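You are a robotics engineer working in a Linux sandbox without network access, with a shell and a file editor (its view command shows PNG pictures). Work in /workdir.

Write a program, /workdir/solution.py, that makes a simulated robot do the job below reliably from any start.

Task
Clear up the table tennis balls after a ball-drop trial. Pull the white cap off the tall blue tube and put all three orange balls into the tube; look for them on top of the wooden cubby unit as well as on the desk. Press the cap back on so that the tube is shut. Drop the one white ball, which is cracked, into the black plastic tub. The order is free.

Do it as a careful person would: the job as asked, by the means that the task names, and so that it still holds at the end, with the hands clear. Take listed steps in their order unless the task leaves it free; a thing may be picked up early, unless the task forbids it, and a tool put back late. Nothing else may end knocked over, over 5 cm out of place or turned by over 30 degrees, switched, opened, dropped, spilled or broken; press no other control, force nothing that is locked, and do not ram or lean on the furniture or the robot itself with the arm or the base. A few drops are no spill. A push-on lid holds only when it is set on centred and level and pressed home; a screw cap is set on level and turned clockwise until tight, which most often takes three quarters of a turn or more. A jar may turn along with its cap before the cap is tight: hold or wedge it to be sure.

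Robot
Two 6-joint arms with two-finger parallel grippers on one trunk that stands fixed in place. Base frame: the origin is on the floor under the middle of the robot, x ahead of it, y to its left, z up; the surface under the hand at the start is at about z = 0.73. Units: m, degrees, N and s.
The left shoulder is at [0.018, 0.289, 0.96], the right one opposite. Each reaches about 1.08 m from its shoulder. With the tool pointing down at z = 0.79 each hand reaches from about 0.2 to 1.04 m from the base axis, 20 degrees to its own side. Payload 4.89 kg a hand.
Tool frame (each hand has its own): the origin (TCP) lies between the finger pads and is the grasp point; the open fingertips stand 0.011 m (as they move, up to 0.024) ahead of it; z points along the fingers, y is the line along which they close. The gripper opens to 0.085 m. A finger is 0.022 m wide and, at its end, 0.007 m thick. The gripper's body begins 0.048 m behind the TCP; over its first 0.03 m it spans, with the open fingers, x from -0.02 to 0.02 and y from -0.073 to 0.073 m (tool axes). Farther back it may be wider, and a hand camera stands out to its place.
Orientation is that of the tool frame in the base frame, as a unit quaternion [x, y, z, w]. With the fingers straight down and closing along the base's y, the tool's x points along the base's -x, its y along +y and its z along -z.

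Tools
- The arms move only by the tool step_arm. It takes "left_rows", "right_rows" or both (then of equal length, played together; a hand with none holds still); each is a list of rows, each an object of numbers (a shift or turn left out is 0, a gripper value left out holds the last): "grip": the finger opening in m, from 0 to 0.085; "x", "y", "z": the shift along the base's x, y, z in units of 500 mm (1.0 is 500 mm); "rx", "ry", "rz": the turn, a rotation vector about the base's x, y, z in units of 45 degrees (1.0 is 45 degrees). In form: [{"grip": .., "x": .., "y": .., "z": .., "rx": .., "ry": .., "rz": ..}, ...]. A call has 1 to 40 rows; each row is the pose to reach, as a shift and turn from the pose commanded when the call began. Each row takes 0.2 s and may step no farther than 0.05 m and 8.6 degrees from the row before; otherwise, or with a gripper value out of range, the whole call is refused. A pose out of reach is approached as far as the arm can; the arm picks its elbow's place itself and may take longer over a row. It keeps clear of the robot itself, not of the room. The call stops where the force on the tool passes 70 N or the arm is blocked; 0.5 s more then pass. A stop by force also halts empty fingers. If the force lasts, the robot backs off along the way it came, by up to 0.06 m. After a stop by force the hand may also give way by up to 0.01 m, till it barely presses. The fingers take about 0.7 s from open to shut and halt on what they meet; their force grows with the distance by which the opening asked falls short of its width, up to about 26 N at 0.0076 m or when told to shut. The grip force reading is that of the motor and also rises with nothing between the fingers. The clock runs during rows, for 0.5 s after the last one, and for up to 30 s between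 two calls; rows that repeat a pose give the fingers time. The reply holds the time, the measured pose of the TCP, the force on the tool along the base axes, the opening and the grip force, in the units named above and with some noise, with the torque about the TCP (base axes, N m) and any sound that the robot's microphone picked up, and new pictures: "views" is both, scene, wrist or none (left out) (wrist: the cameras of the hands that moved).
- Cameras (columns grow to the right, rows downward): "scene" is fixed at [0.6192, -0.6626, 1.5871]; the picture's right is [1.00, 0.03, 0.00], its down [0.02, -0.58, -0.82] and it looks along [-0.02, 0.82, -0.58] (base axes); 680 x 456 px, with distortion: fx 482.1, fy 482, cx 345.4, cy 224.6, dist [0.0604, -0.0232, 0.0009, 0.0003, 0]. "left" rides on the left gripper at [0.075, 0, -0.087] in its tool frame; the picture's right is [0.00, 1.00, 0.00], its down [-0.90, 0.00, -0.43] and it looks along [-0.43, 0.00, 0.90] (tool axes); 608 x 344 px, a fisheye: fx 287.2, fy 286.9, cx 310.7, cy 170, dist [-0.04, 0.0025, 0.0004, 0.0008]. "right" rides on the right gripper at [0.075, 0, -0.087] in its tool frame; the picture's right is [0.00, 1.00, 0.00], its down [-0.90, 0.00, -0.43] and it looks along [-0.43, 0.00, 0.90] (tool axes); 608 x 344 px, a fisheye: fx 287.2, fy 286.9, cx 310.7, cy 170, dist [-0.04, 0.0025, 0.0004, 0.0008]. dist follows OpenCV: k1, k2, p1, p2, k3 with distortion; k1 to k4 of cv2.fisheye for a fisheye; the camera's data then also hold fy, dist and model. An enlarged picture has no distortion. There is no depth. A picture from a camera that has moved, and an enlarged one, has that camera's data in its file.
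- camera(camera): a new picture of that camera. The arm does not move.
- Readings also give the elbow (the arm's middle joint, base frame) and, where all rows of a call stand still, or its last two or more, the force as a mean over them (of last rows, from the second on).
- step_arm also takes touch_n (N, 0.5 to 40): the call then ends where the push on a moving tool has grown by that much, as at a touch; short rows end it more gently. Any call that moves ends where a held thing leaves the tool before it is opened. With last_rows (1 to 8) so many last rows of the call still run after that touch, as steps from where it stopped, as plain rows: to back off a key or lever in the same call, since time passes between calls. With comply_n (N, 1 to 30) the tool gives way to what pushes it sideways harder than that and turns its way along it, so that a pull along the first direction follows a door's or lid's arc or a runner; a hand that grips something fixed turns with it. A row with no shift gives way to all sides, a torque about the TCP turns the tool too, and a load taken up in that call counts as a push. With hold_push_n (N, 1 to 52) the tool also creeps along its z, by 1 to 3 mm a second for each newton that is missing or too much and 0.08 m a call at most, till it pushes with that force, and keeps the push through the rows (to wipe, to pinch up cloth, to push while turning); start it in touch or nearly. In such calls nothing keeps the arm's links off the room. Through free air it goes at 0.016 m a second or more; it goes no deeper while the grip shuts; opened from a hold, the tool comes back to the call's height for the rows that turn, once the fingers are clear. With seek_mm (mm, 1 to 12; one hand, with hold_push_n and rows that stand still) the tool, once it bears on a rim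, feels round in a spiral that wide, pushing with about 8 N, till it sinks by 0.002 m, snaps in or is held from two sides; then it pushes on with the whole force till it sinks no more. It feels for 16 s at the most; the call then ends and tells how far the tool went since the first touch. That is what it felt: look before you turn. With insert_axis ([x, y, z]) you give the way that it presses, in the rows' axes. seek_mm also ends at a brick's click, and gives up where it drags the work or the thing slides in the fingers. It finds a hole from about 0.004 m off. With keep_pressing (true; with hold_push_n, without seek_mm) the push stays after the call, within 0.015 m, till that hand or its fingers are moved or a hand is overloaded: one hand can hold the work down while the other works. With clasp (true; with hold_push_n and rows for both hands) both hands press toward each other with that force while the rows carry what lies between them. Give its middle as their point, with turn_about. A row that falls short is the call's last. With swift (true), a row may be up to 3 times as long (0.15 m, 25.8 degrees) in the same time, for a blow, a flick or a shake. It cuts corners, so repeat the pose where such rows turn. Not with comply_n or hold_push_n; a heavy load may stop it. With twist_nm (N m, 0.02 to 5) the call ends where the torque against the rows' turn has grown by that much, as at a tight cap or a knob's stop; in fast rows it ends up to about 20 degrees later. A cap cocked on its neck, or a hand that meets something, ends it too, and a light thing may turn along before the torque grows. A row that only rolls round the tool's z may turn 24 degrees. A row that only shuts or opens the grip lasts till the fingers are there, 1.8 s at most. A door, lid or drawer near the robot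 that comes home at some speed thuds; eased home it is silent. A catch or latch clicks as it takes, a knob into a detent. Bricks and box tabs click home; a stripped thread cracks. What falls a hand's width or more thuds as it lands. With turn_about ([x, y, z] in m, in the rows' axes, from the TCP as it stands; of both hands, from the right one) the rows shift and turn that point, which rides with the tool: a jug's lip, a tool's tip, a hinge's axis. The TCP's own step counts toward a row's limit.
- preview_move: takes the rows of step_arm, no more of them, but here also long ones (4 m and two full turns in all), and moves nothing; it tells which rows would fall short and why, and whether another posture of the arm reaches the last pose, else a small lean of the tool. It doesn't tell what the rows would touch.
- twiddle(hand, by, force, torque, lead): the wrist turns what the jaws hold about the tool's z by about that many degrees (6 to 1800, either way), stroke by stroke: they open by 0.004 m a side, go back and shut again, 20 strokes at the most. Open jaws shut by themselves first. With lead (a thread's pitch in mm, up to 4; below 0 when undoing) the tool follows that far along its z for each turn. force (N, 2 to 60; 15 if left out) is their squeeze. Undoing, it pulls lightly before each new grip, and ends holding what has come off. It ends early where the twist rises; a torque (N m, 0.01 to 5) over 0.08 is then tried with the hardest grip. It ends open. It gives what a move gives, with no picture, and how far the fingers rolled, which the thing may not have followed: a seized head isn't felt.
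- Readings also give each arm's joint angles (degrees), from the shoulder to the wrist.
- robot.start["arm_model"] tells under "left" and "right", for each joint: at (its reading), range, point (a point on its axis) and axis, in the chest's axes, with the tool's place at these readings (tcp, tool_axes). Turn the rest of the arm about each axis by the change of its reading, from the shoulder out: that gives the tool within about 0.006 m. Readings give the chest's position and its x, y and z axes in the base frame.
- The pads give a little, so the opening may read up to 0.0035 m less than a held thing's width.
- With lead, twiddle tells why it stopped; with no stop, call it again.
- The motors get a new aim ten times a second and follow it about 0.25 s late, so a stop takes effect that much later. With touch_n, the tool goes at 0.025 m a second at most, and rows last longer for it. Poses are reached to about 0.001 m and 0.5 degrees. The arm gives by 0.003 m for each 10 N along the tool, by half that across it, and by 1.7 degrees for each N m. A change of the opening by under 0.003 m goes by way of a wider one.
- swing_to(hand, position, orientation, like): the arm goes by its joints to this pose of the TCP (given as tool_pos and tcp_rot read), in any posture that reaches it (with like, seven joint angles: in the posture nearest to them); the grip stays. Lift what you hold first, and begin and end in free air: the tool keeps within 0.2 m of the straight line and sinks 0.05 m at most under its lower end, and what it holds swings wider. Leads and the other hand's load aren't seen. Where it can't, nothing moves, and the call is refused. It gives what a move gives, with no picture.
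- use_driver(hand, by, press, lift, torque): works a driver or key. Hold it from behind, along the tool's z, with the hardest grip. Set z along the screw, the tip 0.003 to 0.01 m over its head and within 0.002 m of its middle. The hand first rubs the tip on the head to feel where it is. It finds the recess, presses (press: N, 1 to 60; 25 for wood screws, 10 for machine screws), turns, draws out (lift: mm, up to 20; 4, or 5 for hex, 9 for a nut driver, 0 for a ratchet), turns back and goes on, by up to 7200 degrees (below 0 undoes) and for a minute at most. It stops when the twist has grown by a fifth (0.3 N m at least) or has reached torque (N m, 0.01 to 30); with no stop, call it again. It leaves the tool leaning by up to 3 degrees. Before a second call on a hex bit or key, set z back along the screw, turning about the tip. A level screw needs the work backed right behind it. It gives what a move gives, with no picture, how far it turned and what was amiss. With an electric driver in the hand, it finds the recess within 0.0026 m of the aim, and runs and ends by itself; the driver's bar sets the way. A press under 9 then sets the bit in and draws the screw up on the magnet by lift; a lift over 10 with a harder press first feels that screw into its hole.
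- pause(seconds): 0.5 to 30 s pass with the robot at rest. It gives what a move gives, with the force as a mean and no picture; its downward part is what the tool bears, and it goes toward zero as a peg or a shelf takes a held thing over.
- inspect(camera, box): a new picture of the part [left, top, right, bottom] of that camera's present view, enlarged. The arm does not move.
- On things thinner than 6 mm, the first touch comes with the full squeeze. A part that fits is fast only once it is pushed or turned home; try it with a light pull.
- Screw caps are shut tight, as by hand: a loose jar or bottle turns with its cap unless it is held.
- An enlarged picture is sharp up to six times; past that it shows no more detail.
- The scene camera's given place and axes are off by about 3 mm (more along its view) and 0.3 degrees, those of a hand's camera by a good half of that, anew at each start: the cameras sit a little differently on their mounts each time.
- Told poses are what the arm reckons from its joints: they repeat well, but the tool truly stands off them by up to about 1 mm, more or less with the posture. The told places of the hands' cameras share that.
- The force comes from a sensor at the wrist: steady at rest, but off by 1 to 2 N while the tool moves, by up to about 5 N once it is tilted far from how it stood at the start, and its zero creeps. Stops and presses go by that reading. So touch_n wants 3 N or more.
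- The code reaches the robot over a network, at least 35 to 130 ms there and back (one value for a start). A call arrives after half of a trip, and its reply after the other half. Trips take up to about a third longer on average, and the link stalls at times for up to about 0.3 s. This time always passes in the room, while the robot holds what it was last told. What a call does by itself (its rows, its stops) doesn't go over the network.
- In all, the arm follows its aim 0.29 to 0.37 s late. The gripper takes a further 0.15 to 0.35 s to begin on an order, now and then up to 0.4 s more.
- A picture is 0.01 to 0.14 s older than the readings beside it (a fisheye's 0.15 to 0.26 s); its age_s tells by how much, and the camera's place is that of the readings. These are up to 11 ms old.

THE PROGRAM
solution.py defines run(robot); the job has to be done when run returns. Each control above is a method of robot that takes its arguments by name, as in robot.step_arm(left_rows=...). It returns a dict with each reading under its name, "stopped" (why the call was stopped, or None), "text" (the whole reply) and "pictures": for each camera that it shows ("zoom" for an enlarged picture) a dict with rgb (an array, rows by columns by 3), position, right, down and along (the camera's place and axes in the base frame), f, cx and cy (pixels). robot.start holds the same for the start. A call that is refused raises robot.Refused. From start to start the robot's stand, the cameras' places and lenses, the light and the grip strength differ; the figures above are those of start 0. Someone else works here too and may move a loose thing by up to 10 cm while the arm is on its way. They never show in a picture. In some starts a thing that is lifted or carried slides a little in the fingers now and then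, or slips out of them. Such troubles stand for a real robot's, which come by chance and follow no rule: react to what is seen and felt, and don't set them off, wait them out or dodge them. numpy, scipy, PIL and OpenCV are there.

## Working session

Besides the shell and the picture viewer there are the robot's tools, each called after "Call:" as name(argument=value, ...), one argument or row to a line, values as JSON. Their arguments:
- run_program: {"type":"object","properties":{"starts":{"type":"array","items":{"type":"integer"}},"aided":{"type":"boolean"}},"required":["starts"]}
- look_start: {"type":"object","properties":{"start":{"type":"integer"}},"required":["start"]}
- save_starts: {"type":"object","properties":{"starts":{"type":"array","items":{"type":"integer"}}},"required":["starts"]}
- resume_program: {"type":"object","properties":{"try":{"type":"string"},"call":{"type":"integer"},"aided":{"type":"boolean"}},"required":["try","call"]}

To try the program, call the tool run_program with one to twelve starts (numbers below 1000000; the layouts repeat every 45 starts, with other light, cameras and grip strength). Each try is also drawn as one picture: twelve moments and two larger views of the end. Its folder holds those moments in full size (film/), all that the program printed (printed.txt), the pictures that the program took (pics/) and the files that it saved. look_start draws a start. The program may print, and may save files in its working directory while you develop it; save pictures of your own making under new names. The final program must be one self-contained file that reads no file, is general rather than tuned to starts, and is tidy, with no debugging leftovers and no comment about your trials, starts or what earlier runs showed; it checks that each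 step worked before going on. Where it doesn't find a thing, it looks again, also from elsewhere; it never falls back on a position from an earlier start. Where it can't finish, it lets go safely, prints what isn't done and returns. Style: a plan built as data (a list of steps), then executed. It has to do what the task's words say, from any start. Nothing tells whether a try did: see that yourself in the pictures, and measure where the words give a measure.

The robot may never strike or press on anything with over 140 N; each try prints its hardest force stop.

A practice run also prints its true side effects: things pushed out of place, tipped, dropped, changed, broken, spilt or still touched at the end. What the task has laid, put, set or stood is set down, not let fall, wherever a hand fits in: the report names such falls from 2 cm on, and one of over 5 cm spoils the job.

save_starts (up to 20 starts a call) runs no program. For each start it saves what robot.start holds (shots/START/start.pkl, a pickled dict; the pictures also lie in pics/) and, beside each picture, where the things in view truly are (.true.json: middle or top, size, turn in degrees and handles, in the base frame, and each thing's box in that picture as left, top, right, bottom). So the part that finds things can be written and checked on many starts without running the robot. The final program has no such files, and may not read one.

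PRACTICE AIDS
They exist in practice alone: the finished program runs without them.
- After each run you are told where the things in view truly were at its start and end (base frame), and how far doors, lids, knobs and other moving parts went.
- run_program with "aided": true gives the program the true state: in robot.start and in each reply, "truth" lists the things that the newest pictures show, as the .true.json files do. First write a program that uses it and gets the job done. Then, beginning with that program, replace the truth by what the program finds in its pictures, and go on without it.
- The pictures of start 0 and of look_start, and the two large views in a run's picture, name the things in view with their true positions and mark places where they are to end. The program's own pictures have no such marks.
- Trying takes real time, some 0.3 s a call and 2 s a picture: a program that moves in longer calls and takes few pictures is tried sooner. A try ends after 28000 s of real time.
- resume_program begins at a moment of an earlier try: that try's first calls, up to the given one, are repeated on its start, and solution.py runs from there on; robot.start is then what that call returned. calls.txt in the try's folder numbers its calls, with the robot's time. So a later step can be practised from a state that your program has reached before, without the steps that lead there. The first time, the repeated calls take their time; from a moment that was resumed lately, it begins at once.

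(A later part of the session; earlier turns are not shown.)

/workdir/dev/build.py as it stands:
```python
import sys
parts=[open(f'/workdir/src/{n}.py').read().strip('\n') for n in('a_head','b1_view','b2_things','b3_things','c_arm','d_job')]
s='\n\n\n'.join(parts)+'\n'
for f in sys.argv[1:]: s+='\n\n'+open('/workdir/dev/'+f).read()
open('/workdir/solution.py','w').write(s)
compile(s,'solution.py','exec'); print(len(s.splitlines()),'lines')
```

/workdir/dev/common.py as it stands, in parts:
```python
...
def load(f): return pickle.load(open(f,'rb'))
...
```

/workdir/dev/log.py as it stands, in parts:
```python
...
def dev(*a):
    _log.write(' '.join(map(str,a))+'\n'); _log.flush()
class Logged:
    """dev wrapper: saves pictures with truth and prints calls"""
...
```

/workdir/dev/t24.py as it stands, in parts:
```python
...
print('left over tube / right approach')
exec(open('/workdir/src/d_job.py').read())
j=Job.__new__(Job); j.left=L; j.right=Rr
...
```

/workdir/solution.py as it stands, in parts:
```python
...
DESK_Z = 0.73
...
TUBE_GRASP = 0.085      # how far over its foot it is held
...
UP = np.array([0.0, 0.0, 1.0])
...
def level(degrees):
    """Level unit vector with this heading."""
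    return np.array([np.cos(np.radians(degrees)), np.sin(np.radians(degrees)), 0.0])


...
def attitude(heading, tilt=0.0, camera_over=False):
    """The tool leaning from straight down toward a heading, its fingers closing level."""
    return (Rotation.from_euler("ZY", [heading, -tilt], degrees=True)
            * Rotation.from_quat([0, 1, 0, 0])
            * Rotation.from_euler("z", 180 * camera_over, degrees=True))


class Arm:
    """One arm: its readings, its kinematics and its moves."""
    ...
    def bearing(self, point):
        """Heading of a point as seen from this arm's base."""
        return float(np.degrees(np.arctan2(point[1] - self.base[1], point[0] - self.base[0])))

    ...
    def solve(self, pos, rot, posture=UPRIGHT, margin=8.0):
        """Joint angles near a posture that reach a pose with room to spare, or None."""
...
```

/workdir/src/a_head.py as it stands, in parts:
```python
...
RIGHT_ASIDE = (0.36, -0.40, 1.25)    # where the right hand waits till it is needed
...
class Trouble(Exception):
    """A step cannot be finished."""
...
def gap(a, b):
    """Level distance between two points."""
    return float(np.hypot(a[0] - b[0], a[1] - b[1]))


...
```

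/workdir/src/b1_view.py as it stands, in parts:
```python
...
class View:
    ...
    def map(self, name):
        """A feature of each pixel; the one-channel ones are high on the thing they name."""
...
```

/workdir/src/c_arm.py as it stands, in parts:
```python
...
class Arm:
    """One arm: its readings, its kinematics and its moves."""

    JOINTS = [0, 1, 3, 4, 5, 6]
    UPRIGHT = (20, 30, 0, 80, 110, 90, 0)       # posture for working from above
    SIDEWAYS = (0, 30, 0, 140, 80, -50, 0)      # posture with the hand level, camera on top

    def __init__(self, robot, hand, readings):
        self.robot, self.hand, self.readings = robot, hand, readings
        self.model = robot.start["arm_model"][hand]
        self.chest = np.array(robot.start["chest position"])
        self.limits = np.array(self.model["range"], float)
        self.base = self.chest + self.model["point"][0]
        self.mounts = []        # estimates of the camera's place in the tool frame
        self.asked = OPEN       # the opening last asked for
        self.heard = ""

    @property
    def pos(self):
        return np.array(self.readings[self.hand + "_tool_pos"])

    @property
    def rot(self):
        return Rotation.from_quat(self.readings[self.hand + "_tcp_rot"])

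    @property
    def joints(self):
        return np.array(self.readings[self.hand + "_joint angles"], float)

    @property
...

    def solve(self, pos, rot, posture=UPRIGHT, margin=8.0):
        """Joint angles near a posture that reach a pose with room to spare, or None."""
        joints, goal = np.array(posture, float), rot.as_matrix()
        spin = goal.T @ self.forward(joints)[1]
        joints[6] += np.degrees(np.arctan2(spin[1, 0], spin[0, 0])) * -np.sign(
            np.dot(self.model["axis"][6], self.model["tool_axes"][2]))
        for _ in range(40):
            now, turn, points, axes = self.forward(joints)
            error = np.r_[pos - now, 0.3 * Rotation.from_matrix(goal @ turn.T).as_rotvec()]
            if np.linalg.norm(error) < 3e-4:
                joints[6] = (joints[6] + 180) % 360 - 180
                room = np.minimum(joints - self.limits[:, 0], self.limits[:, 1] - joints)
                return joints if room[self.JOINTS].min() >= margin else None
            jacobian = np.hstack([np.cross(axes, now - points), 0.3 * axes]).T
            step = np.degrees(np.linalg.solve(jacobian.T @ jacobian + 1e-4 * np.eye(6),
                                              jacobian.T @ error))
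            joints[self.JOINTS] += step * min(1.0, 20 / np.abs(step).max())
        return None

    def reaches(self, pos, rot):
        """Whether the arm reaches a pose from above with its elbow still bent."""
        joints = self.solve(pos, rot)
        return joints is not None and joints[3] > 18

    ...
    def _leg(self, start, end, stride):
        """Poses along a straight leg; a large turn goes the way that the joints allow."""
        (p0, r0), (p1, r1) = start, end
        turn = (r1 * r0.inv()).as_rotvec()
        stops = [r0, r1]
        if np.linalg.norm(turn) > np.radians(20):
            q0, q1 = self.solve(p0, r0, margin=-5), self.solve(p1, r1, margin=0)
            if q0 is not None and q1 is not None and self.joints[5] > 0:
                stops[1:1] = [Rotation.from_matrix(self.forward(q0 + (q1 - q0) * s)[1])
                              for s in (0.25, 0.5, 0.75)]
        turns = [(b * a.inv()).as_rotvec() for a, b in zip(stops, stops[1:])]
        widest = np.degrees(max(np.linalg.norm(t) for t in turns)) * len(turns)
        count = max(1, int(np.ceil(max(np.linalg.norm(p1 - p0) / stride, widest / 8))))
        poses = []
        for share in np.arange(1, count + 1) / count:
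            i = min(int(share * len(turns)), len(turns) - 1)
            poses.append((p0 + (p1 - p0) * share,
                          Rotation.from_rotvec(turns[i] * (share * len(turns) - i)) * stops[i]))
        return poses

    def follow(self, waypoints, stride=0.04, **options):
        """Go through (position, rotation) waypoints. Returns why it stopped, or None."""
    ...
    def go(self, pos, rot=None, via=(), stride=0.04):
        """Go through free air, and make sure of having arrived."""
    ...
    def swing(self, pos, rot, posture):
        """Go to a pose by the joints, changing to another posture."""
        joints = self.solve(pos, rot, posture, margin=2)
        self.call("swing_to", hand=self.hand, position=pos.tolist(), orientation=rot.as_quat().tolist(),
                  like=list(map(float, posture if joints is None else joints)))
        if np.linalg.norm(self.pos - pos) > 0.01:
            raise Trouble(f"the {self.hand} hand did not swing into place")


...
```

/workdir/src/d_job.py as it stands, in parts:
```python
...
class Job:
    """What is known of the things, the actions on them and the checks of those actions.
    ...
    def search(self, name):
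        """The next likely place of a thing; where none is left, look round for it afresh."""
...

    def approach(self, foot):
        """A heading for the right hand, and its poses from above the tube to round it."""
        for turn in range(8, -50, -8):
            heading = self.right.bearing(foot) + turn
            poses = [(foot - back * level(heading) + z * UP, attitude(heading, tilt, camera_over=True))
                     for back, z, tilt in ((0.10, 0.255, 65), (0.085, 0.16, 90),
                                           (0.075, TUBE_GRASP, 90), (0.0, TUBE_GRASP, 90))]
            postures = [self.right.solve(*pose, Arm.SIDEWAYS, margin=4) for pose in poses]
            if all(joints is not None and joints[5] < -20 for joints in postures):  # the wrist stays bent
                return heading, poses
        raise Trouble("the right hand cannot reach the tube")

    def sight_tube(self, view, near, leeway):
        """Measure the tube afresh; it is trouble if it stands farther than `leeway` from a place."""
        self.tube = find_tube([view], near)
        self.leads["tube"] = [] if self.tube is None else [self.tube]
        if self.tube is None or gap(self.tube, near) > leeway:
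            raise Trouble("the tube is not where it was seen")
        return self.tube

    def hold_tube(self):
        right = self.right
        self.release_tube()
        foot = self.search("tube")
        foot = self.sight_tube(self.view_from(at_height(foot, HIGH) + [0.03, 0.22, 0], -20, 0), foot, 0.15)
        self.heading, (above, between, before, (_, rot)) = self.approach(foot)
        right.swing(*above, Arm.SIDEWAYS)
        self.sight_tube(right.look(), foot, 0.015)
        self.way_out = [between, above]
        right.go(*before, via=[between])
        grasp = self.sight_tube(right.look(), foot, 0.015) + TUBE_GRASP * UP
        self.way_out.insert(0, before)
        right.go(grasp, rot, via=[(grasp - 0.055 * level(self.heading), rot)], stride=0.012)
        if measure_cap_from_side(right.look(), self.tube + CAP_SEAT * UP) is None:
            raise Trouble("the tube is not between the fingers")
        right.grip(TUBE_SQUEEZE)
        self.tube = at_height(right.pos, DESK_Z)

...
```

View /workdir/runs/018_start0/film.png

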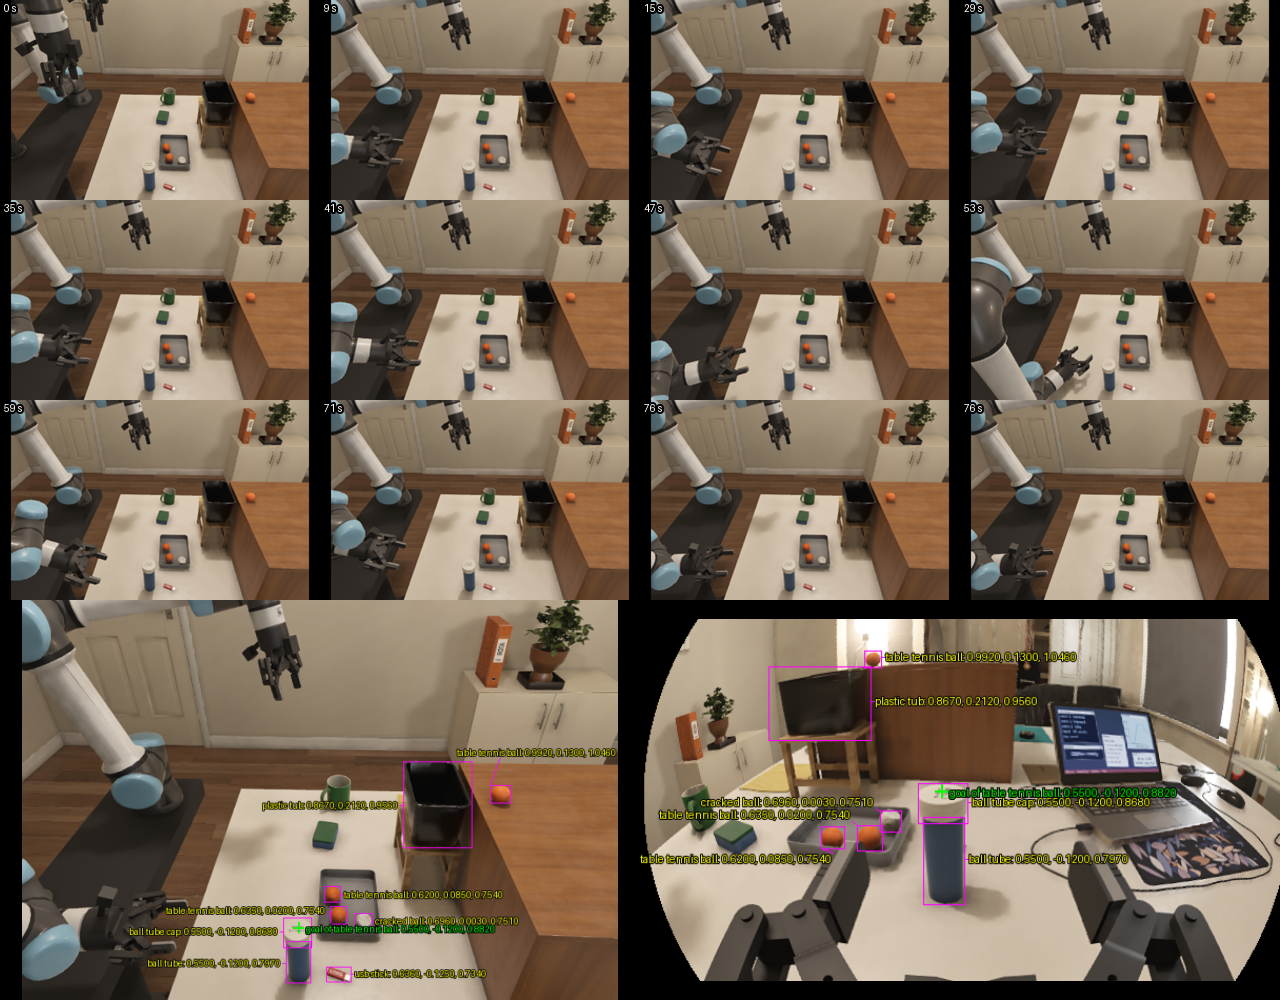

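```bash
cd /workdir && python3 dev/build.py && cat > dev/t34.py <<'EOF'
import sys,pickle; sys.path.insert(0,'/workdir')
import numpy as np
from solution import *
np.set_printoptions(precision=0,suppress=True,linewidth=200)
class R: pass
r=R(); r.start=pickle.load(open(f'/workdir/shots/0/start.pkl','rb'))
arm=Arm(r,'right',dict(r.start))
A=Arm.SIDEWAYS; B=(-25,25,0,125,90,40,0)
def sol(foot,turn,P):
    heading=arm.bearing(foot)+turn
    poses=[(foot - back * level(heading) + z * UP, attitude(heading, tilt, camera_over=True))
                 for back, z, tilt in ((0.10, 0.255, 65), (0.085, 0.16, 90),(0.075, TUBE_GRASP, 90), (0.0, TUBE_GRASP, 90))]
    return [arm.solve(*p,P,margin=4) for p in poses]
for foot in [(0.40,-0.12),(0.43,-0.19),(0.50,-0.22),(0.46,-0.12),(0.40,-0.07)]:
    foot=np.array([*foot,DESK_Z]); print('tube',foot*1000,'bearing',arm.bearing(foot))
    for turn in (40,48,56,64,72):
        print(turn,*sol(foot,turn,B))
def new(foot):
    for turn,P in [(8,A)]+[(t,B) for t in (56,64,72)]:
        q=sol(foot,turn,P)
        if all(x is not None and x[5]*np.sign(P[5])>12 for x in q): return turn
for f in (new,):
    print(f.__name__)
    ys=np.arange(0.04,-0.241,-0.04); print('   ',*['%5.2f'%y for y in ys])
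    for x in np.arange(0.66,0.37,-0.025):
        print('%.3f'%x,*['%5s'%f(np.array([x,y,DESK_Z])) for y in ys])
EOF
python3 dev/t34.py
```

```text
1393 lines
tube [ 400. -120.  730.] bearing 41.41418925935746
40 [-30. -21.   0. 143.  84.  33.  47.] [-32.  19.   0. 143.  72.  23.   0.] [-30.  35.   0. 143.  88.  21.   0.] [-14.  36.   0. 140.  86.   6.   0.]
48 [-27. -12.   0. 136.  81.  36.  41.] [-28.  22.   0. 135.  68.  27.  -0.] [-26.  36.   0. 135.  81.  26.   0.] [-13.  36.   0. 134.  81.  13.   0.]
56 [-23.  -4.   0. 129.  77.  39.  36.] [-24.  26.   0. 128.  64.  32.  -0.] [-23.  38.   0. 128.  76.  30.  -0.] [-12.  38.   0. 129.  77.  19.   0.]
64 [-19.   2.   0. 122.  73.  42.  31.] [-20.  30.   0. 120.  60.  36.  -0.] [-19.  40.   0. 121.  71.  35.  -0.] [-10.  39.   0. 123.  72.  25.   0.]
72 [-16.   8.   0. 115.  69.  45.  27.] [-17.  33.   0. 113.  56.  40.  -0.] [-16.  43.   0. 114.  66.  39.  -0.] [ -7.  41.   0. 118.  69.  31.   0.]
tube [ 430. -190.  730.] bearing 31.85480698369087
40 [-44. -23.   0. 143.  77.  35.  41.] [-45.  18.   0. 145.  73.  27.   0.] [-43.  35.   0. 145.  90.  25.   0.] [-27.  35.   0. 142.  88.   9.   0.]
48 [-39. -14.   0. 137.  76.  38.  37.] [-41.  21.   0. 137.  69.  31.   0.] [-39.  36.   0. 137.  83.  29.   0.] [-26.  36.   0. 137.  83.  15.   0.]
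56 [-35.  -6.   0. 130.  74.  41.  33.] [-36.  25.   0. 130.  65.  34.   0.] [-35.  37.   0. 130.  77.  33.   0.] [-24.  37.   0. 131.  78.  22.   0.]
64 [-31.   0.   0. 123.  72.  44.  29.] [-32.  29.   0. 123.  61.  38.   0.] [-31.  39.   0. 123.  72.  37.  -0.] [-21.  39.   0. 126.  74.  27.   0.]
72 [-27.   6.   0. 117.  68.  47.  26.] [-28.  32.   0. 115.  57.  42.   0.] [-27.  42.   0. 116.  68.  41.  -0.] [-19.  40.   0. 120.  70.  33.  -0.]
tube [ 500. -220.  730.] bearing 24.43316184322689
40 [-41. -16.   0. 142.  95.  29.  56.] [-43.  20.   0. 139.  70.  17.  -0.] [-41.  36.   0. 139.  85.  15.   0.] [-27.  36.   0. 136.  85.   1.   3.]
48 [-39.  -8.   0. 135.  88.  32.  47.] [-40.  24.   0. 132.  66.  23.  -0.] [-38.  37.   0. 132.  79.  21.   0.] [-26.  37.   0. 130.  78.   9.   0.]
56 [-36.  -1.   0. 127.  82.  36.  40.] [-37.  28.   0. 124.  62.  27.   0.] [-36.  39.   0. 124.  73.  26.   0.] [-25.  39.   0. 125.  73.  15.   0.]
64 [-33.   5.   0. 119.  76.  39.  35.] [-34.  31.   0. 117.  58.  32.  -0.] [-33.  41.   0. 117.  68.  31.   0.] [-23.  41.   0. 119.  70.  22.   0.]
72 [-30.  11.   0. 112.  71.  43.  30.] [-30.  35.   0. 109.  54.  37.   0.] [-30.  44.   0. 109.  63.  36.   0.] [-22.  43.   0. 113.  66.  28.  -0.]
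tube [ 460. -120.  730.] bearing 36.86072922098919
40 [-26. -14.   0. 142. 103.  28.  61.] [-28.  21.   0. 137.  69.  14.   0.] [-26.  36.   0. 137.  83.  13.   0.] [-12.  37.   0. 134.  83.  -1.   3.]
48 [-24.  -6.   0. 134.  93.  31.  51.] [-25.  25.   0. 130.  65.  20.   0.] [-24.  38.   0. 129.  77.  18.   0.] [-12.  38.   0. 128.  76.   7.   0.]
56 [-21.   0.   0. 126.  85.  34.  43.] [-22.  29.   0. 122.  61.  25.  -0.] [-21.  40.   0. 122.  72.  24.   0.] [-11.  40.   0. 122.  72.  14.   0.]
64 [-19.   7.   0. 118.  78.  38.  37.] [-20.  32.   0. 114.  57.  30.  -0.] [-18.  42.   0. 115.  67.  29.  -0.] [ -9.  42.   0. 116.  68.  20.   0.]
72 [-16.  12.   0. 110.  72.  42.  32.] [-16.  36.   0. 107.  53.  35.  -0.] [-15.  45.   0. 107.  62.  34.  -0.] [ -8.  44.   0. 110.  64.  27.   0.]
tube [400. -70. 730.] bearing 45.82213260977386
40 [-19. -16.   0. 142.  97.  29.  57.] [-21.  21.   0. 139.  70.  17.   0.] [-19.  36.   0. 138.  84.  15.   0.] None
48 [-17.  -8.   0. 134.  90.  32.  48.] [-18.  24.   0. 131.  66.  22.   0.] [-16.  37.   0. 131.  78.  20.   0.] [ -4.  38.   0. 129.  77.   8.   0.]
56 [-14.  -1.   0. 127.  83.  35.  41.] [-15.  28.   0. 124.  62.  27.   0.] [-14.  39.   0. 124.  73.  25.   0.] [ -3.  39.   0. 124.  73.  15.   0.]
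64 [-11.   5.   0. 119.  77.  39.  35.] [-12.  32.   0. 116.  58.  32.  -0.] [-11.  42.   0. 116.  68.  31.   0.] [ -2.  41.   0. 118.  69.  21.  -0.]
72 [ -8.  11.   0. 111.  71.  43.  30.] [ -9.  35.   0. 108.  54.  36.  -0.] [ -8.  44.   0. 109.  63.  36.   0.] [  0.  43.   0. 112.  65.  28.  -0.]
new
     0.04  0.00 -0.04 -0.08 -0.12 -0.16 -0.20 -0.24
0.660     8     8     8     8     8     8     8     8
0.635     8     8     8     8     8     8     8     8
0.610     8     8     8     8     8     8     8     8
0.585     8     8     8     8     8     8     8     8
0.560     8     8     8     8     8     8     8     8
0.535     8     8     8     8     8     8     8    56
0.510     8     8     8     8     8     8    56    56
0.485     8     8     8     8     8    56    56    56
0.460     8     8     8     8    56    56    56    56
0.435     8     8     8    56    56    56    56    56
0.410     8     8     8    56    56    56    56    56
0.385     8     8    56    56    56    56    56    56
```

```bash
cd /workdir && python3 - <<'EOF'
import json,glob
for s in (0,1,2):
    seen={}
    for f in glob.glob(f'shots/{s}/pics/*.true.json')+glob.glob(f'shots/{s}/*.true.json'):
        d=json.load(open(f))
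        for t in (d if isinstance(d,list) else d.get('things',[])):
            seen[t['name']+str(t.get('centre'))]=t
    print(s)
    for t in seen.values(): print('  ',t['name'],t.get('centre'),t.get('size'))
EOF
```

```text
0
   ball tube [0.55, -0.12, 0.797] [0.049, 0.049, 0.135]
   table tennis ball [0.992, 0.13, 1.046] [0.04, 0.04, 0.04]
   table tennis ball [0.62, 0.085, 0.754] [0.04, 0.04, 0.04]
   table tennis ball [0.635, 0.02, 0.754] [0.04, 0.04, 0.04]
   cracked ball [0.696, 0.003, 0.751] [0.04, 0.04, 0.034]
   plastic tub [0.867, 0.212, 0.956] [0.136, 0.204, 0.136]
1
   ball tube [0.5, -0.07, 0.797] [0.049, 0.049, 0.135]
   table tennis ball [0.942, 0.18, 1.046] [0.04, 0.04, 0.04]
   table tennis ball [0.57, 0.135, 0.754] [0.04, 0.04, 0.04]
   table tennis ball [0.585, 0.07, 0.754] [0.04, 0.04, 0.04]
   cracked ball [0.646, 0.053, 0.751] [0.04, 0.04, 0.034]
   plastic tub [0.817, 0.262, 0.956] [0.136, 0.204, 0.136]
   ball tube cap [0.5, -0.07, 0.868] [0.056, 0.056, 0.022]
2
   ball tube [0.5, -0.12, 0.797] [0.049, 0.049, 0.135]
   table tennis ball [0.942, 0.13, 1.046] [0.04, 0.04, 0.04]
   table tennis ball [0.57, 0.085, 0.754] [0.04, 0.04, 0.04]
   table tennis ball [0.585, 0.02, 0.754] [0.04, 0.04, 0.04]
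   cracked ball [0.646, 0.003, 0.751] [0.04, 0.04, 0.034]
   plastic tub [0.817, 0.212, 0.956] [0.136, 0.204, 0.136]
   ball tube cap [0.5, -0.12, 0.868] [0.056, 0.056, 0.022]
```

```bash
cd /workdir && python3 - <<'EOF'
p='src/d_job.py'; s=open(p).read()
old=s[s.index("    def approach(self, foot):"):s.index("    def sight_tube")]
new='''    def approach(self, foot):
        """A heading and a posture for the right hand, and its poses from above the tube to round it."""
        for turn, posture in ((8, Arm.LEVEL_OUTWARD), (56, Arm.LEVEL_ACROSS), (68, Arm.LEVEL_ACROSS)):
            heading = self.right.bearing(foot) + turn
            poses = [(foot - back * level(heading) + z * UP, attitude(heading, tilt, camera_over=True))
                     for back, z, tilt in ((0.10, 0.255, 65), (0.085, 0.16, 90),
                                           (0.075, TUBE_GRASP, 90), (0.0, TUBE_GRASP, 90))]
            angles = [self.right.solve(*pose, posture, margin=4) for pose in poses]
            if all(joints is not None and joints[5] * np.sign(posture[5]) > 12 for joints in angles):
                return heading, posture, poses      # the wrist stays bent the same way throughout
        raise Trouble("the right hand cannot reach the tube")

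'''
s=s.replace(old,new)
s=s.replace("self.heading, (above, between, before, (_, rot)) = self.approach(foot)\n        right.swing(*above, Arm.SIDEWAYS)","self.heading, posture, (above, between, before, (_, rot)) = self.approach(foot)\n        right.swing(*above, posture)")
open(p,'w').write(s)
p='src/c_arm.py'; s=open(p).read()
s=s.replace('''    UPRIGHT = (20, 30, 0, 80, 110, 90, 0)       # posture for working from above
    SIDEWAYS = (0, 30, 0, 140, 80, -50, 0)      # posture with the hand level, camera on top
''','''    # Postures: for working from above, and with the hand level and its camera on top, pointing
    # away from the arm's base or, for what stands too near for that, across.
    UPRIGHT = (20, 30, 0, 80, 110, 90, 0)
    LEVEL_OUTWARD = (0, 30, 0, 140, 80, -50, 0)
    LEVEL_ACROSS = (-25, 25, 0, 125, 90, 40, 0)
''')
s=s.replace('''        self.mounts = [] ''','''        self.posture = Arm.UPRIGHT
        self.mounts = [] ''')
s=s.replace('''    def solve(self, pos, rot, posture=UPRIGHT, margin=8.0):
        """Joint angles near a posture that reach a pose with room to spare, or None."""
        joints, goal = np.array(posture, float), rot.as_matrix()''','''    def solve(self, pos, rot, posture=None, margin=8.0):
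        """Joint angles near the present or another posture that reach a pose, or None."""
        joints, goal = np.array(posture or self.posture, float), rot.as_matrix()''')
s=s.replace("if q0 is not None and q1 is not None and self.joints[5] > 0:","if q0 is not None and q1 is not None:")
s=s.replace('''                  like=list(map(float, posture if joints is None else joints)))
''','''                  like=list(map(float, posture if joints is None else joints)))
        self.posture = posture
''')
s=s.replace('''    @property
    def joints(self):
        return np.array(self.readings[self.hand + "_joint angles"], float)

''','')
s=s.replace('"""Whether the arm reaches a pose from above with its elbow still bent."""','"""Whether the arm reaches a pose with its elbow still bent."""')
open(p,'w').write(s)
EOF
grep -n "\.joints" src/*.py
cat > dev/e6.py <<'EOF'
def run(robot):
    robot=Logged(robot); job=Job(robot); right=job.right
    J=lambda: np.array(right.readings['right_joint angles'])
    job.left.go(np.array((0.5,0.35,1.2)),attitude(-25,15))
    right.go(np.array(RIGHT_ASIDE))
    for f in [(0.40,-0.12),(0.43,-0.19),(0.46,-0.21),(0.40,-0.07),(0.41,-0.04),(0.46,-0.08),(0.46,-0.12),(0.485,-0.12),(0.385,0.0),(0.50,-0.22),(0.535,-0.20),(0.535,-0.24),(0.41,-0.16),(0.435,-0.04)]:
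        foot=np.array([*f,DESK_Z]); 
        try:
            h,P,poses=job.approach(foot); dev('== foot',f,'heading',h,P)
            right.swing(*poses[0],P); dev(J())
            right.go(*poses[2],via=[poses[1]]); dev(J())
            if gap(foot,(0.55,-0.12))>0.105: right.go(*poses[3],stride=0.012); dev(J())
            right.go(*poses[0],via=[poses[2],poses[1]],stride=0.02); dev(J())
        except Trouble as t:
            dev('!!',t); right.follow([(right.pos+0.1*UP,None)])
EOF
python3 dev/build.py log.py e6.py
```

```text
1445 lines
```

Call:
run_program(
  starts=[0],
  aided=true,
)

```text
start 0: the program ran to its end; ended at 121 s after 54 calls; force stops 0; side effects: none; picture: runs/019_start0/film.png
truly, at the start (base frame, m): ball tube middle [0.55, -0.12, 0.797], turned -180.0 degrees; table tennis ball middle [0.992, 0.13, 1.046], turned 44.0 degrees; table tennis ball middle [0.62, 0.085, 0.754], turned -15.0 degrees; table tennis ball middle [0.635, 0.02, 0.754], turned 179.0 degrees; cracked ball middle [0.696, 0.003, 0.751], turned -83.0 degrees; plastic tub middle [0.867, 0.212, 0.956], turned -180.0 degrees
truly, at the end (base frame, m): ball tube middle [0.55, -0.12, 0.797], turned -180.0 degrees; table tennis ball middle [0.992, 0.13, 1.046], turned 44.0 degrees; table tennis ball middle [0.62, 0.085, 0.754], turned -15.0 degrees; table tennis ball middle [0.635, 0.02, 0.754], turned 179.0 degrees; cracked ball middle [0.696, 0.003, 0.751], turned -83.0 degrees; plastic tub middle [0.867, 0.212, 0.956], turned -180.0 degrees; ball tube cap middle [0.55, -0.12, 0.868], turned -180.0 degrees; usb stick middle [0.636, -0.125, 0.734], turned -110.0 degrees; ball tray middle [0.66, 0.07, 0.746], turned -180.0 degrees
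truly, parts that move: space bar slides from 0 (shut) to 1 (open) mm: -0 at the start, -0 to -0 on the way, -0 at the end
```

```bash
cd /workdir && cut -c1-230 runs/019_start0/log.txt
```

```text
   #1  step l t2 p[0.4998, 0.3499, 1.1996] F[0.0, 0.0, 0.3] o0.0853 g0 q6 -38  
   #2  step r t4 p[0.3599, -0.3998, 1.25] F[-0.2, -1.0, -0.5] o0.0853 g0 q6 -23  
== foot (0.4, -0.12) heading 97.41418925935746 (-25, 25, 0, 125, 90, 40, 0)
   #3  swin r t6 p[0.413, -0.2194, 0.985] F[1.7, -3.4, 3.5] o0.0853 g0 q6 36  
[-23.   -4.3   0.  128.8  77.1  38.9  35.7]
   #4  step r t8 p[0.4094, -0.1938, 0.8145] F[2.2, -3.0, 5.2] o0.0853 g0 q6 -0  
[-22.7  38.2   0.  127.9  75.6  30.   -0.4]
   #5  step r t10 p[0.3996, -0.1206, 0.8151] F[2.5, -3.0, 5.5] o0.0853 g0 q6 0  
[-11.9  37.6   0.  129.1  76.8  19.1   0.2]
   #6  step r t13 p[0.4133, -0.2191, 0.9858] F[1.3, -2.4, 3.1] o0.0853 g0 q6 36  
[-23.   -4.8   0.  129.2  77.6  38.6  36.4]
== foot (0.43, -0.19) heading 87.85480698369088 (-25, 25, 0, 125, 90, 40, 0)
   #7  swin r t14 p[0.4262, -0.2896, 0.9853] F[1.1, -2.4, 3.1] o0.0853 g0 q6 33  
[-35.3  -6.4   0.  130.3  74.6  40.5  33.1]
   #8  step r t16 p[0.4273, -0.2652, 0.8144] F[2.2, -2.9, 5.4] o0.0853 g0 q6 -0  
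[-34.9  37.7   0.  129.8  77.1  32.9  -0.4]
   #9  step r t18 p[0.43, -0.1898, 0.8154] F[2.2, -2.1, 4.8] o0.0853 g0 q6 0  
[-23.6  37.    0.  131.2  78.4  21.6   0.2]
   #10  step r t21 p[0.4262, -0.2901, 0.9853] F[1.5, -2.4, 2.9] o0.0853 g0 q6 34  
[-35.3  -6.7   0.  130.4  74.9  40.7  33.6]
== foot (0.46, -0.21) heading 83.68824269054572 (-25, 25, 0, 125, 90, 40, 0)
   #11  swin r t22 p[0.4491, -0.309, 0.9845] F[1.2, -3.2, 2.3] o0.0853 g0 q6 35  
[-36.9  -4.4   0.  129.1  76.9  38.9  35.3]
   #12  step r t24 p[0.4511, -0.2844, 0.8157] F[2.2, -2.4, 4.2] o0.0853 g0 q6 -1  
[-36.8  38.    0.  128.1  75.6  30.4  -0.6]
   #13  step r t26 p[0.4604, -0.2108, 0.8147] F[1.4, -3.7, 4.2] o0.0853 g0 q6 0  
[-25.8  37.7   0.  129.   76.8  19.4   0. ]
   #14  step r t29 p[0.4493, -0.3092, 0.9855] F[0.5, -1.8, 2.2] o0.0853 g0 q6 36  
[-36.8  -4.7   0.  129.   77.1  38.9  35.8]
== foot (0.4, -0.07) heading 101.82213260977386 (-25, 25, 0, 125, 90, 40, 0)
   #15  swin r t31 p[0.4204, -0.1673, 0.9848] F[1.9, -3.4, 4.5] o0.0853 g0 q6 41  
[-13.8  -0.9   0.  126.7  83.1  35.4  41.3]
   #16  step r t32 p[0.415, -0.1436, 0.815] F[3.5, -2.4, 5.6] o0.0853 g0 q6 -1  
[-13.7  39.6   0.  123.4  71.8  25.4  -0.8]
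   #17  step r t35 p[0.4005, -0.0707, 0.8153] F[2.7, -2.3, 5.4] o0.0853 g0 q6 1  
[ -3.2  38.7   0.  124.2  74.4  15.    1.2]
   #18  step r t38 p[0.4205, -0.168, 0.9847] F[1.2, -2.3, 3.5] o0.0853 g0 q6 41  
[-14.1  -0.9   0.  126.9  82.7  35.   41.1]
== foot (0.41, -0.04) heading 55.34578229951037 (0, 30, 0, 140, 80, -50, 0)
   #19  swin r t40 p[0.3535, -0.1227, 0.9846] F[0.0, -1.9, 0.9] o0.0853 g0 q6 -38  
[ -5.9 -14.1   0.  137.  -11.4 -37.6 -37.6]
   #20  step r t42 p[0.367, -0.1012, 0.815] F[1.0, -1.1, 3.0] o0.0853 g0 q6 1  
[ -5.1  39.3   0.  157.3 107.5 -29.4   0.7]
   #21  step r t44 p[0.4104, -0.0398, 0.8157] F[1.0, -1.7, 2.8] o0.0853 g0 q6 -0  
[ 11.9  34.9   0.  144.8  89.3 -46.8  -0.4]
   #22  step r t48 p[0.3521, -0.1223, 0.9849] F[0.4, -1.1, 0.6] o0.0853 g0 q6 -38  
[ -6.1 -14.    0.  137.1 -11.7 -37.1 -38. ]
== foot (0.46, -0.08) heading 48.35621975910569 (0, 30, 0, 140, 80, -50, 0)
   #23  swin r t49 p[0.3941, -0.1545, 0.9849] F[-0.1, -0.6, 1.1] o0.0853 g0 q6 -35  
[-10.7 -12.7   0.  135.8  -9.4 -38.8 -35.1]
   #24  step r t51 p[0.4099, -0.1363, 0.815] F[0.1, -0.7, 2.6] o0.0853 g0 q6 -0  
[ -9.7  37.8   0.  155.9 103.7 -32.4  -0.2]
   #25  step r t53 p[0.3927, -0.1546, 0.9857] F[0.4, -1.3, 0.4] o0.0853 g0 q6 -35  
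[-10.5 -13.4   0.  136.   -9.5 -39.2 -35.1]
== foot (0.46, -0.12) heading 92.86072922098919 (-25, 25, 0, 125, 90, 40, 0)
   #26  swin r t56 p[0.4649, -0.2205, 0.9848] F[1.2, -2.7, 2.9] o0.0853 g0 q6 43  
[-21.5   0.5   0.  125.8  84.6  34.3  43. ]
   #27  step r t58 p[0.4633, -0.1939, 0.8151] F[1.9, -2.4, 5.7] o0.0853 g0 q6 -0  
[-21.   39.8   0.  121.9  71.3  24.   -0.4]
   #28  step r t60 p[0.4658, -0.2208, 0.9851] F[1.2, -2.4, 2.6] o0.0853 g0 q6 44  
[-21.4   0.3   0.  125.8  85.3  34.4  43.7]
== foot (0.485, -0.12) heading 43.208594019175614 (0, 30, 0, 140, 80, -50, 0)
   #29  swin r t63 p[0.4118, -0.1884, 0.9844] F[0.3, -0.8, 0.0] o0.0853 g0 q6 -36  
[-17.1 -13.7   0.  136.7 -10.3 -38.  -36.4]
   #30  step r t65 p[0.43, -0.1708, 0.8161] F[0.8, -0.8, 2.2] o0.0853 g0 q6 -1  
[-16.3  37.3   0.  156.5 103.2 -30.3  -0.8]
   #31  step r t68 p[0.4121, -0.1894, 0.9845] F[0.2, -1.3, -0.4] o0.0853 g0 q6 -37  
[-17.2 -13.7   0.  136.7 -10.4 -38.1 -36.6]
== foot (0.385, 0.0) heading 60.26035077074883 (0, 30, 0, 140, 80, -50, 0)
   #32  swin r t69 p[0.3352, -0.0868, 0.9847] F[0.1, -2.5, 1.9] o0.0853 g0 q6 -33  
[  3.1 -12.5   0.  135.2  -7.8 -40.7 -32.9]
   #33  step r t71 p[0.348, -0.0649, 0.8153] F[0.8, -1.5, 2.8] o0.0853 g0 q6 0  
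[  3.6  37.2   0.  154.7 102.1 -33.2   0.2]
   #34  step r t73 p[0.3849, -0.0001, 0.8149] F[1.4, -2.1, 2.8] o0.0853 g0 q6 0  
[ 18.5  35.4   0.  142.5  88.  -48.3   0.1]
   #35  step r t76 p[0.3353, -0.0875, 0.9856] F[0.3, -1.9, 1.1] o0.0853 g0 q6 -34  
[  2.7 -12.4   0.  135.   -8.5 -40.1 -33.8]
== foot (0.5, -0.22) heading 80.43316184322688 (-25, 25, 0, 125, 90, 40, 0)
   #36  swin r t79 p[0.4839, -0.3189, 0.9853] F[1.0, -2.2, 1.8] o0.0853 g0 q6 40  
[-36.   -1.    0.  126.8  81.5  35.6  39.9]
   #37  step r t81 p[0.487, -0.2932, 0.8147] F[1.7, -2.6, 3.4] o0.0853 g0 q6 0  
[-35.6  38.9   0.  124.5  73.7  26.    0.3]
   #38  step r t83 p[0.4995, -0.2204, 0.8151] F[1.4, -2.4, 3.5] o0.0853 g0 q6 2  
[-25.1  38.5   0.  125.1  75.1  15.5   1.5]
   #39  step r t86 p[0.4838, -0.3187, 0.9851] F[0.9, -2.4, 1.5] o0.0853 g0 q6 40  
[-35.9  -1.4   0.  127.   82.2  35.7  40.3]
== foot (0.535, -0.2) heading 32.84165330605543 (0, 30, 0, 140, 80, -50, 0)
   #40  swin r t88 p[0.45, -0.2538, 0.9852] F[0.6, -0.2, -0.5] o0.0853 g0 q6 -35  
[-26.5 -13.6   0.  136.4  -9.2 -38.8 -35.2]
   #41  step r t90 p[0.4722, -0.2414, 0.8151] F[0.4, -0.1, 1.3] o0.0853 g0 q6 -0  
[-26.2  37.3   0.  155.8 102.6 -30.7  -0.4]
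   #42  step r t93 p[0.4517, -0.2533, 0.9846] F[0.1, -0.5, -0.3] o0.0853 g0 q6 -35  
[-26.1 -13.3   0.  136.2  -8.9 -39.1 -34.8]
== foot (0.535, -0.24) heading 76.74352296353723 (-25, 25, 0, 125, 90, 40, 0)
   #43  swin r t96 p[0.5124, -0.3371, 0.9848] F[0.9, -2.0, 1.7] o0.0853 g0 q6 44  
[-36.5   1.6   0.  125.   85.7  33.6  44.1]
   #44  step r t98 p[0.5176, -0.3132, 0.8147] F[2.4, -2.5, 4.3] o0.0853 g0 q6 0  
[-36.3  39.9   0.  121.3  71.4  22.8   0.2]
   #45  step r t100 p[0.5351, -0.24, 0.8156] F[1.3, -2.4, 4.1] o0.0853 g0 q6 2  
[-26.1  39.5   0.  121.6  72.7  12.5   1.5]
   #46  step r t103 p[0.5117, -0.3369, 0.9851] F[0.4, -3.0, 2.0] o0.0853 g0 q6 44  
[-36.5   1.4   0.  125.1  85.9  33.6  44.3]
== foot (0.41, -0.16) heading 92.59652443612103 (-25, 25, 0, 125, 90, 40, 0)
   #47  swin r t104 p[0.4147, -0.2597, 0.9852] F[0.9, -2.8, 3.4] o0.0853 g0 q6 33  
[-30.6  -6.4   0.  130.4  74.6  40.3  32.9]
   #48  step r t106 p[0.4132, -0.2347, 0.8145] F[2.3, -2.5, 4.6] o0.0853 g0 q6 -0  
[-30.   37.7   0.  129.7  77.2  33.   -0.3]
   #49  step r t108 p[0.4099, -0.1604, 0.8152] F[2.6, -3.0, 4.2] o0.0853 g0 q6 1  
[-19.   36.9   0.  131.4  78.9  21.6   0.9]
   #50  step r t111 p[0.4146, -0.26, 0.9855] F[0.8, -2.4, 3.6] o0.0853 g0 q6 33  
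[-30.6  -6.6   0.  130.4  74.8  40.4  33.2]
== foot (0.435, -0.04) heading 53.37189743920934 (0, 30, 0, 140, 80, -50, 0)
   #51  swin r t114 p[0.3748, -0.1203, 0.9849] F[0.6, -2.2, 0.6] o0.0853 g0 q6 -33  
[ -3.4 -12.1   0.  134.9  -7.3 -40.7 -32.7]
   #52  step r t116 p[0.3904, -0.0998, 0.8151] F[0.8, -1.6, 2.3] o0.0853 g0 q6 0  
[ -2.7  36.9   0.  154.1 100.8 -33.7   0.1]
   #53  step r t118 p[0.4356, -0.04, 0.8148] F[0.8, -1.8, 1.9] o0.0853 g0 q6 -0  
[ 12.1  35.4   0.  141.9  87.3 -48.9  -0.2]
   #54  step r t121 p[0.3741, -0.1212, 0.9855] F[0.7, -2.1, 1.1] o0.0853 g0 q6 -33  
[ -3.4 -12.1   0.  134.7  -8.1 -40.8 -33.1]
```

View /workdir/runs/019_start0/film.png

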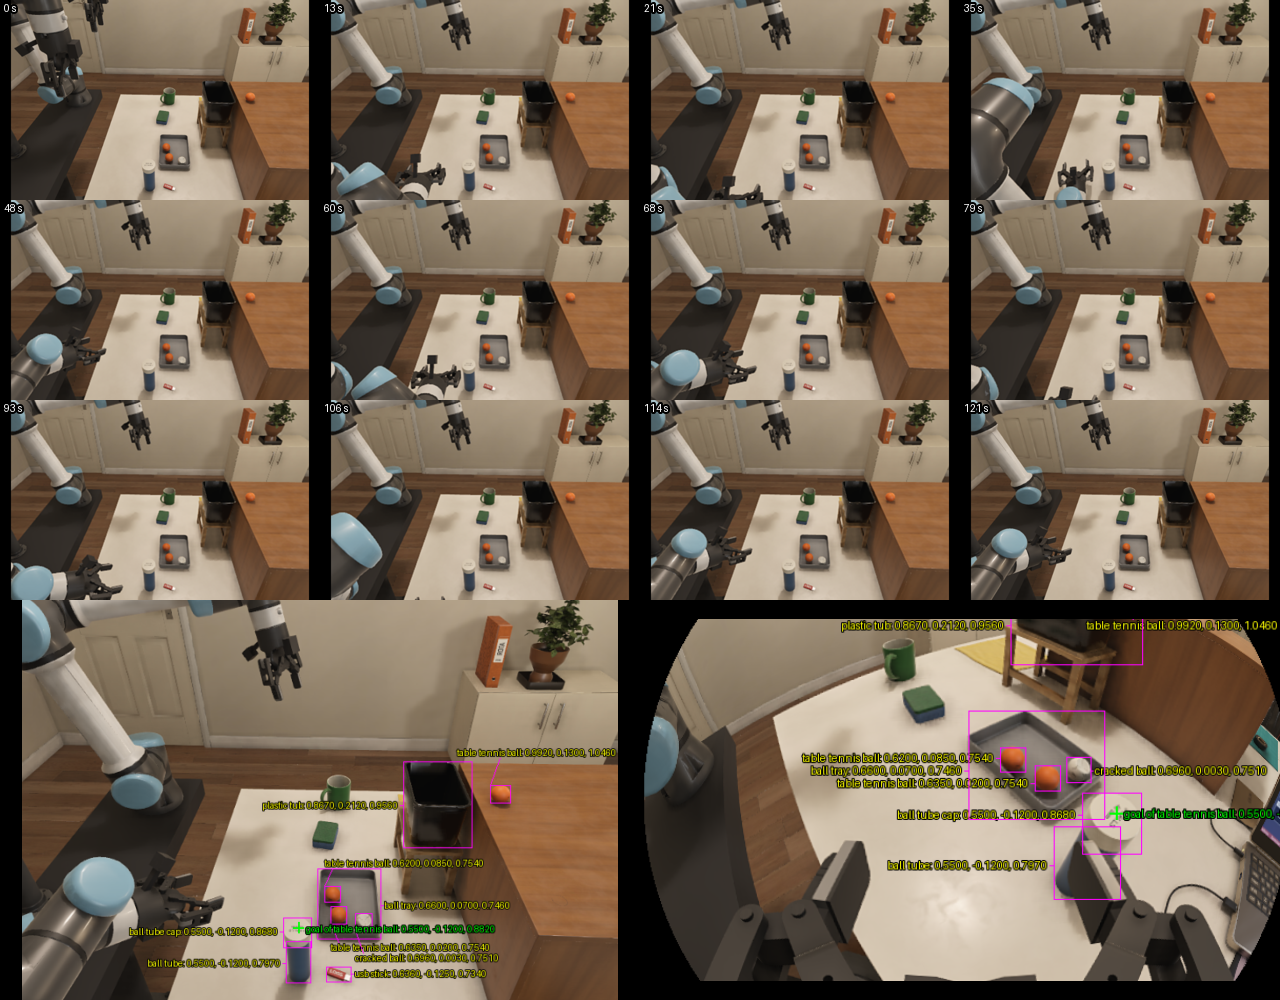

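```bash
cd /workdir && sed -i 's/((8, Arm.LEVEL_OUTWARD), (56, Arm.LEVEL_ACROSS), (68, Arm.LEVEL_ACROSS))/((8, Arm.LEVEL_OUTWARD), (62, Arm.LEVEL_ACROSS), (72, Arm.LEVEL_ACROSS))/; s/np.sign(posture\[5\]) > 12/np.sign(posture[5]) > 15/' src/d_job.py && sed -n 52,64p runs/017_start16/calls.txt && cat > solution.py <<'EOF'
def run(robot):
    def tr(tag):
        r=robot.camera(camera='scene')
        print(tag,[(t['name'],t['centre'],t['tilt']) for t in r['truth'] if 'tube' in t['name']])
    tr('touched')
    r=robot.step_arm(left_rows=[{'grip':0.085}]); print(r['left_opening']); tr('opened')
    robot.pause(seconds=1); tr('later')
    robot.step_arm(left_rows=[{'z':0.0667*i} for i in (1,2,3)]); tr('lifted')
    robot.pause(seconds=1); tr('later')
EOF
```

```text
52 95.8 s pause
53 95.9 s camera
54 97.6 s step_arm
55 99.4 s step_arm
56 100.5 s step_arm
57 102.2 s step_arm
58 104.2 s step_arm
59 105.5 s step_arm
60 106.7 s step_arm
61 110.2 s step_arm
62 112.1 s step_arm
63 113.2 s pause
64 113.2 s camera
```

Call:
resume_program(
  try="017_start16",
  call=58,
  aided=true,
)

```text
start 16: the program ran to its end; ended at 110 s after 9 calls; force stops 0; side effects: ball tube was pushed out of place; picture: runs/020_start16/film.png
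truly, at the start (base frame, m): ball tube middle [0.5, -0.07, 0.797], turned 180.0 degrees; table tennis ball middle [0.942, 0.18, 1.046], turned 44.0 degrees; table tennis ball middle [0.57, 0.135, 0.754], turned -15.0 degrees; table tennis ball middle [0.585, 0.07, 0.754], turned 179.0 degrees; cracked ball middle [0.646, 0.053, 0.751], turned -83.0 degrees; plastic tub middle [0.817, 0.262, 0.956], turned 180.0 degrees
truly, at the end (base frame, m): ball tube middle [0.537, -0.031, 0.797], turned 179.0 degrees; table tennis ball middle [0.942, 0.18, 1.046], turned 44.0 degrees; table tennis ball middle [0.57, 0.135, 0.754], turned -15.0 degrees; table tennis ball middle [0.585, 0.07, 0.754], turned 179.0 degrees; cracked ball middle [0.825, 0.264, 0.908], turned -28.0 degrees; plastic tub middle [0.817, 0.262, 0.956], turned 180.0 degrees; ball tube cap middle [0.537, -0.031, 0.868], turned 179.0 degrees; usb stick middle [0.586, -0.075, 0.734], turned -110.0 degrees; ball tray middle [0.611, 0.119, 0.746], turned -180.0 degrees; gamepad plug middle [0.673, -0.311, 0.742], turned 13.0 degrees; wooden riser middle [0.817, 0.262, 0.809], turned 180.0 degrees; round laptop jack middle [0.792, -0.286, 0.742], turned 13.0 degrees
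truly, parts that move: glue gun trigger slides from 0 (shut) to 7 (open) mm: -0 at the start, -0 to -0 on the way, -0 at the end
touched [('ball tube', [0.56, -0.011, 0.798], 0), ('ball tube cap', [0.561, -0.01, 0.868], 0)]
0.0852
opened [('ball tube', [0.544, -0.025, 0.8], 7), ('ball tube cap', [0.551, -0.02, 0.87], 7)]
later [('ball tube', [0.544, -0.025, 0.8], 7), ('ball tube cap', [0.551, -0.02, 0.87], 7)]
lifted [('ball tube', [0.537, -0.031, 0.798], 0), ('ball tube cap', [0.537, -0.032, 0.868], 0)]
later [('ball tube', [0.537, -0.031, 0.797], 0), ('ball tube cap', [0.537, -0.031, 0.868], 0)]
```

```bash
cd /workdir && cat > dev/t35.py <<'EOF'
import glob,re,numpy as np
out=[]
for f in sorted(glob.glob('runs/*/log.txt')):
    L=open(f).read().splitlines()
    sec=None; pos=None; d=None; tube0=None; tube1=None; held=None
    for l in L:
        if l.startswith('=='): sec=l
        m=re.search(r'step l t\d+ p(\[.*?\]) F.*? o([\d.]+)',l)
        if m and sec and 'stand the cap' in sec and float(m[2])<0.06: pos=eval(m[1]); d=None
        m=re.search(r'step r t\d+ p(\[.*?\]) F.*? o([\d.]+)',l)
        if m and float(m[2])<0.06: held=eval(m[1])
        m=re.search(r'truth.* cap=(\[.*?\])',l)
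        if m and pos and d is None and eval(m[1])[2]<0.76: d=np.hypot(*(np.array(eval(m[1]))-pos)[:2])
        m=re.search(r'truth.* tube=(\[.*?\])',l)
        if m: tube1=eval(m[1])
    if d is not None: out.append((f[5:-8],round(d*1000,1),round(1000*np.hypot(*(np.array(tube1)-held)[:2]),1) if held else None))
print(len(out)); print(out)
EOF
python3 dev/t35.py
```

```text
39
[('011_start19', np.float64(0.4), np.float64(1.1)), ('012_start20', np.float64(0.6), np.float64(1.3)), ('012_start21', np.float64(0.2), np.float64(2.2)), ('012_start22', np.float64(5.3), np.float64(0.9)), ('012_start23', np.float64(0.6), np.float64(0.0)), ('012_start24', np.float64(0.6), np.float64(0.9)), ('012_start25', np.float64(0.4), np.float64(1.9)), ('012_start26', np.float64(1.1), np.float64(0.6)), ('012_start27', np.float64(2.4), np.float64(0.5)), ('013_start22', np.float64(2.0), np.float64(0.4)), ('013_start26', np.float64(0.7), np.float64(0.8)), ('013_start28', np.float64(0.4), np.float64(0.4)), ('013_start29', np.float64(0.9), np.float64(1.2)), ('013_start30', np.float64(0.6), np.float64(1.7)), ('013_start31', np.float64(0.8), np.float64(0.8)), ('013_start32', np.float64(0.9), np.float64(1.6)), ('013_start33', np.float64(0.9), np.float64(0.9)), ('013_start34', np.float64(1.0), np.float64(1.0)), ('013_start35', np.float64(0.9), np.float64(0.9)), ('013_start36', np.float64(0.7), np.float64(0.6)), ('013_start37', np.float64(0.6), np.float64(1.7)), ('015_start0', np.float64(1.0), np.float64(0.8)), ('015_start1', np.float64(1.2), np.float64(0.4)), ('015_start10', np.float64(46.0), np.float64(0.7)), ('015_start11', np.float64(0.1), np.float64(0.2)), ('015_start5', np.float64(0.8), np.float64(0.4)), ('015_start7', np.float64(0.5), np.float64(0.6)), ('015_start8', np.float64(0.4), np.float64(0.2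)), ('015_start9', np.float64(0.6), np.float64(1.8)), ('017_start0', np.float64(0.8), np.float64(0.6)), ('017_start1', np.float64(1.0), np.float64(1.2)), ('017_start11', np.float64(0.7), np.float64(0.6)), ('017_start13', np.float64(0.3), np.float64(1.0)), ('017_start15', np.float64(0.8), np.float64(0.9)), ('017_start16', np.float64(0.1), np.float64(1.9)), ('017_start3', np.float64(0.5), np.float64(0.7)), ('017_start4', np.float64(0.3), np.float64(1.4)), ('017_start5', np.float64(0.8), np.float64(0.8)), ('017_start6', np.float64(0.5), np.float64(1.3))]
```

```bash
cd /workdir && cat > solution.py <<'EOF'
def run(robot):
    def tr(tag):
        r=robot.camera(camera='scene')
        print(tag,[(t['name'],t['centre'],t['tilt']) for t in r['truth'] if 'tube' in t['name']])
    tr('touched')
    r=robot.step_arm(left_rows=[{'grip':0.061}]); print(r['left_opening']); tr('eased')
    r=robot.step_arm(left_rows=[{'grip':0.085}]); print(r['left_opening']); tr('opened')
    robot.step_arm(left_rows=[{'z':0.0667*i} for i in (1,2,3)]); tr('lifted')
    robot.pause(seconds=1); tr('later')
EOF
```

```text
(no output)
```

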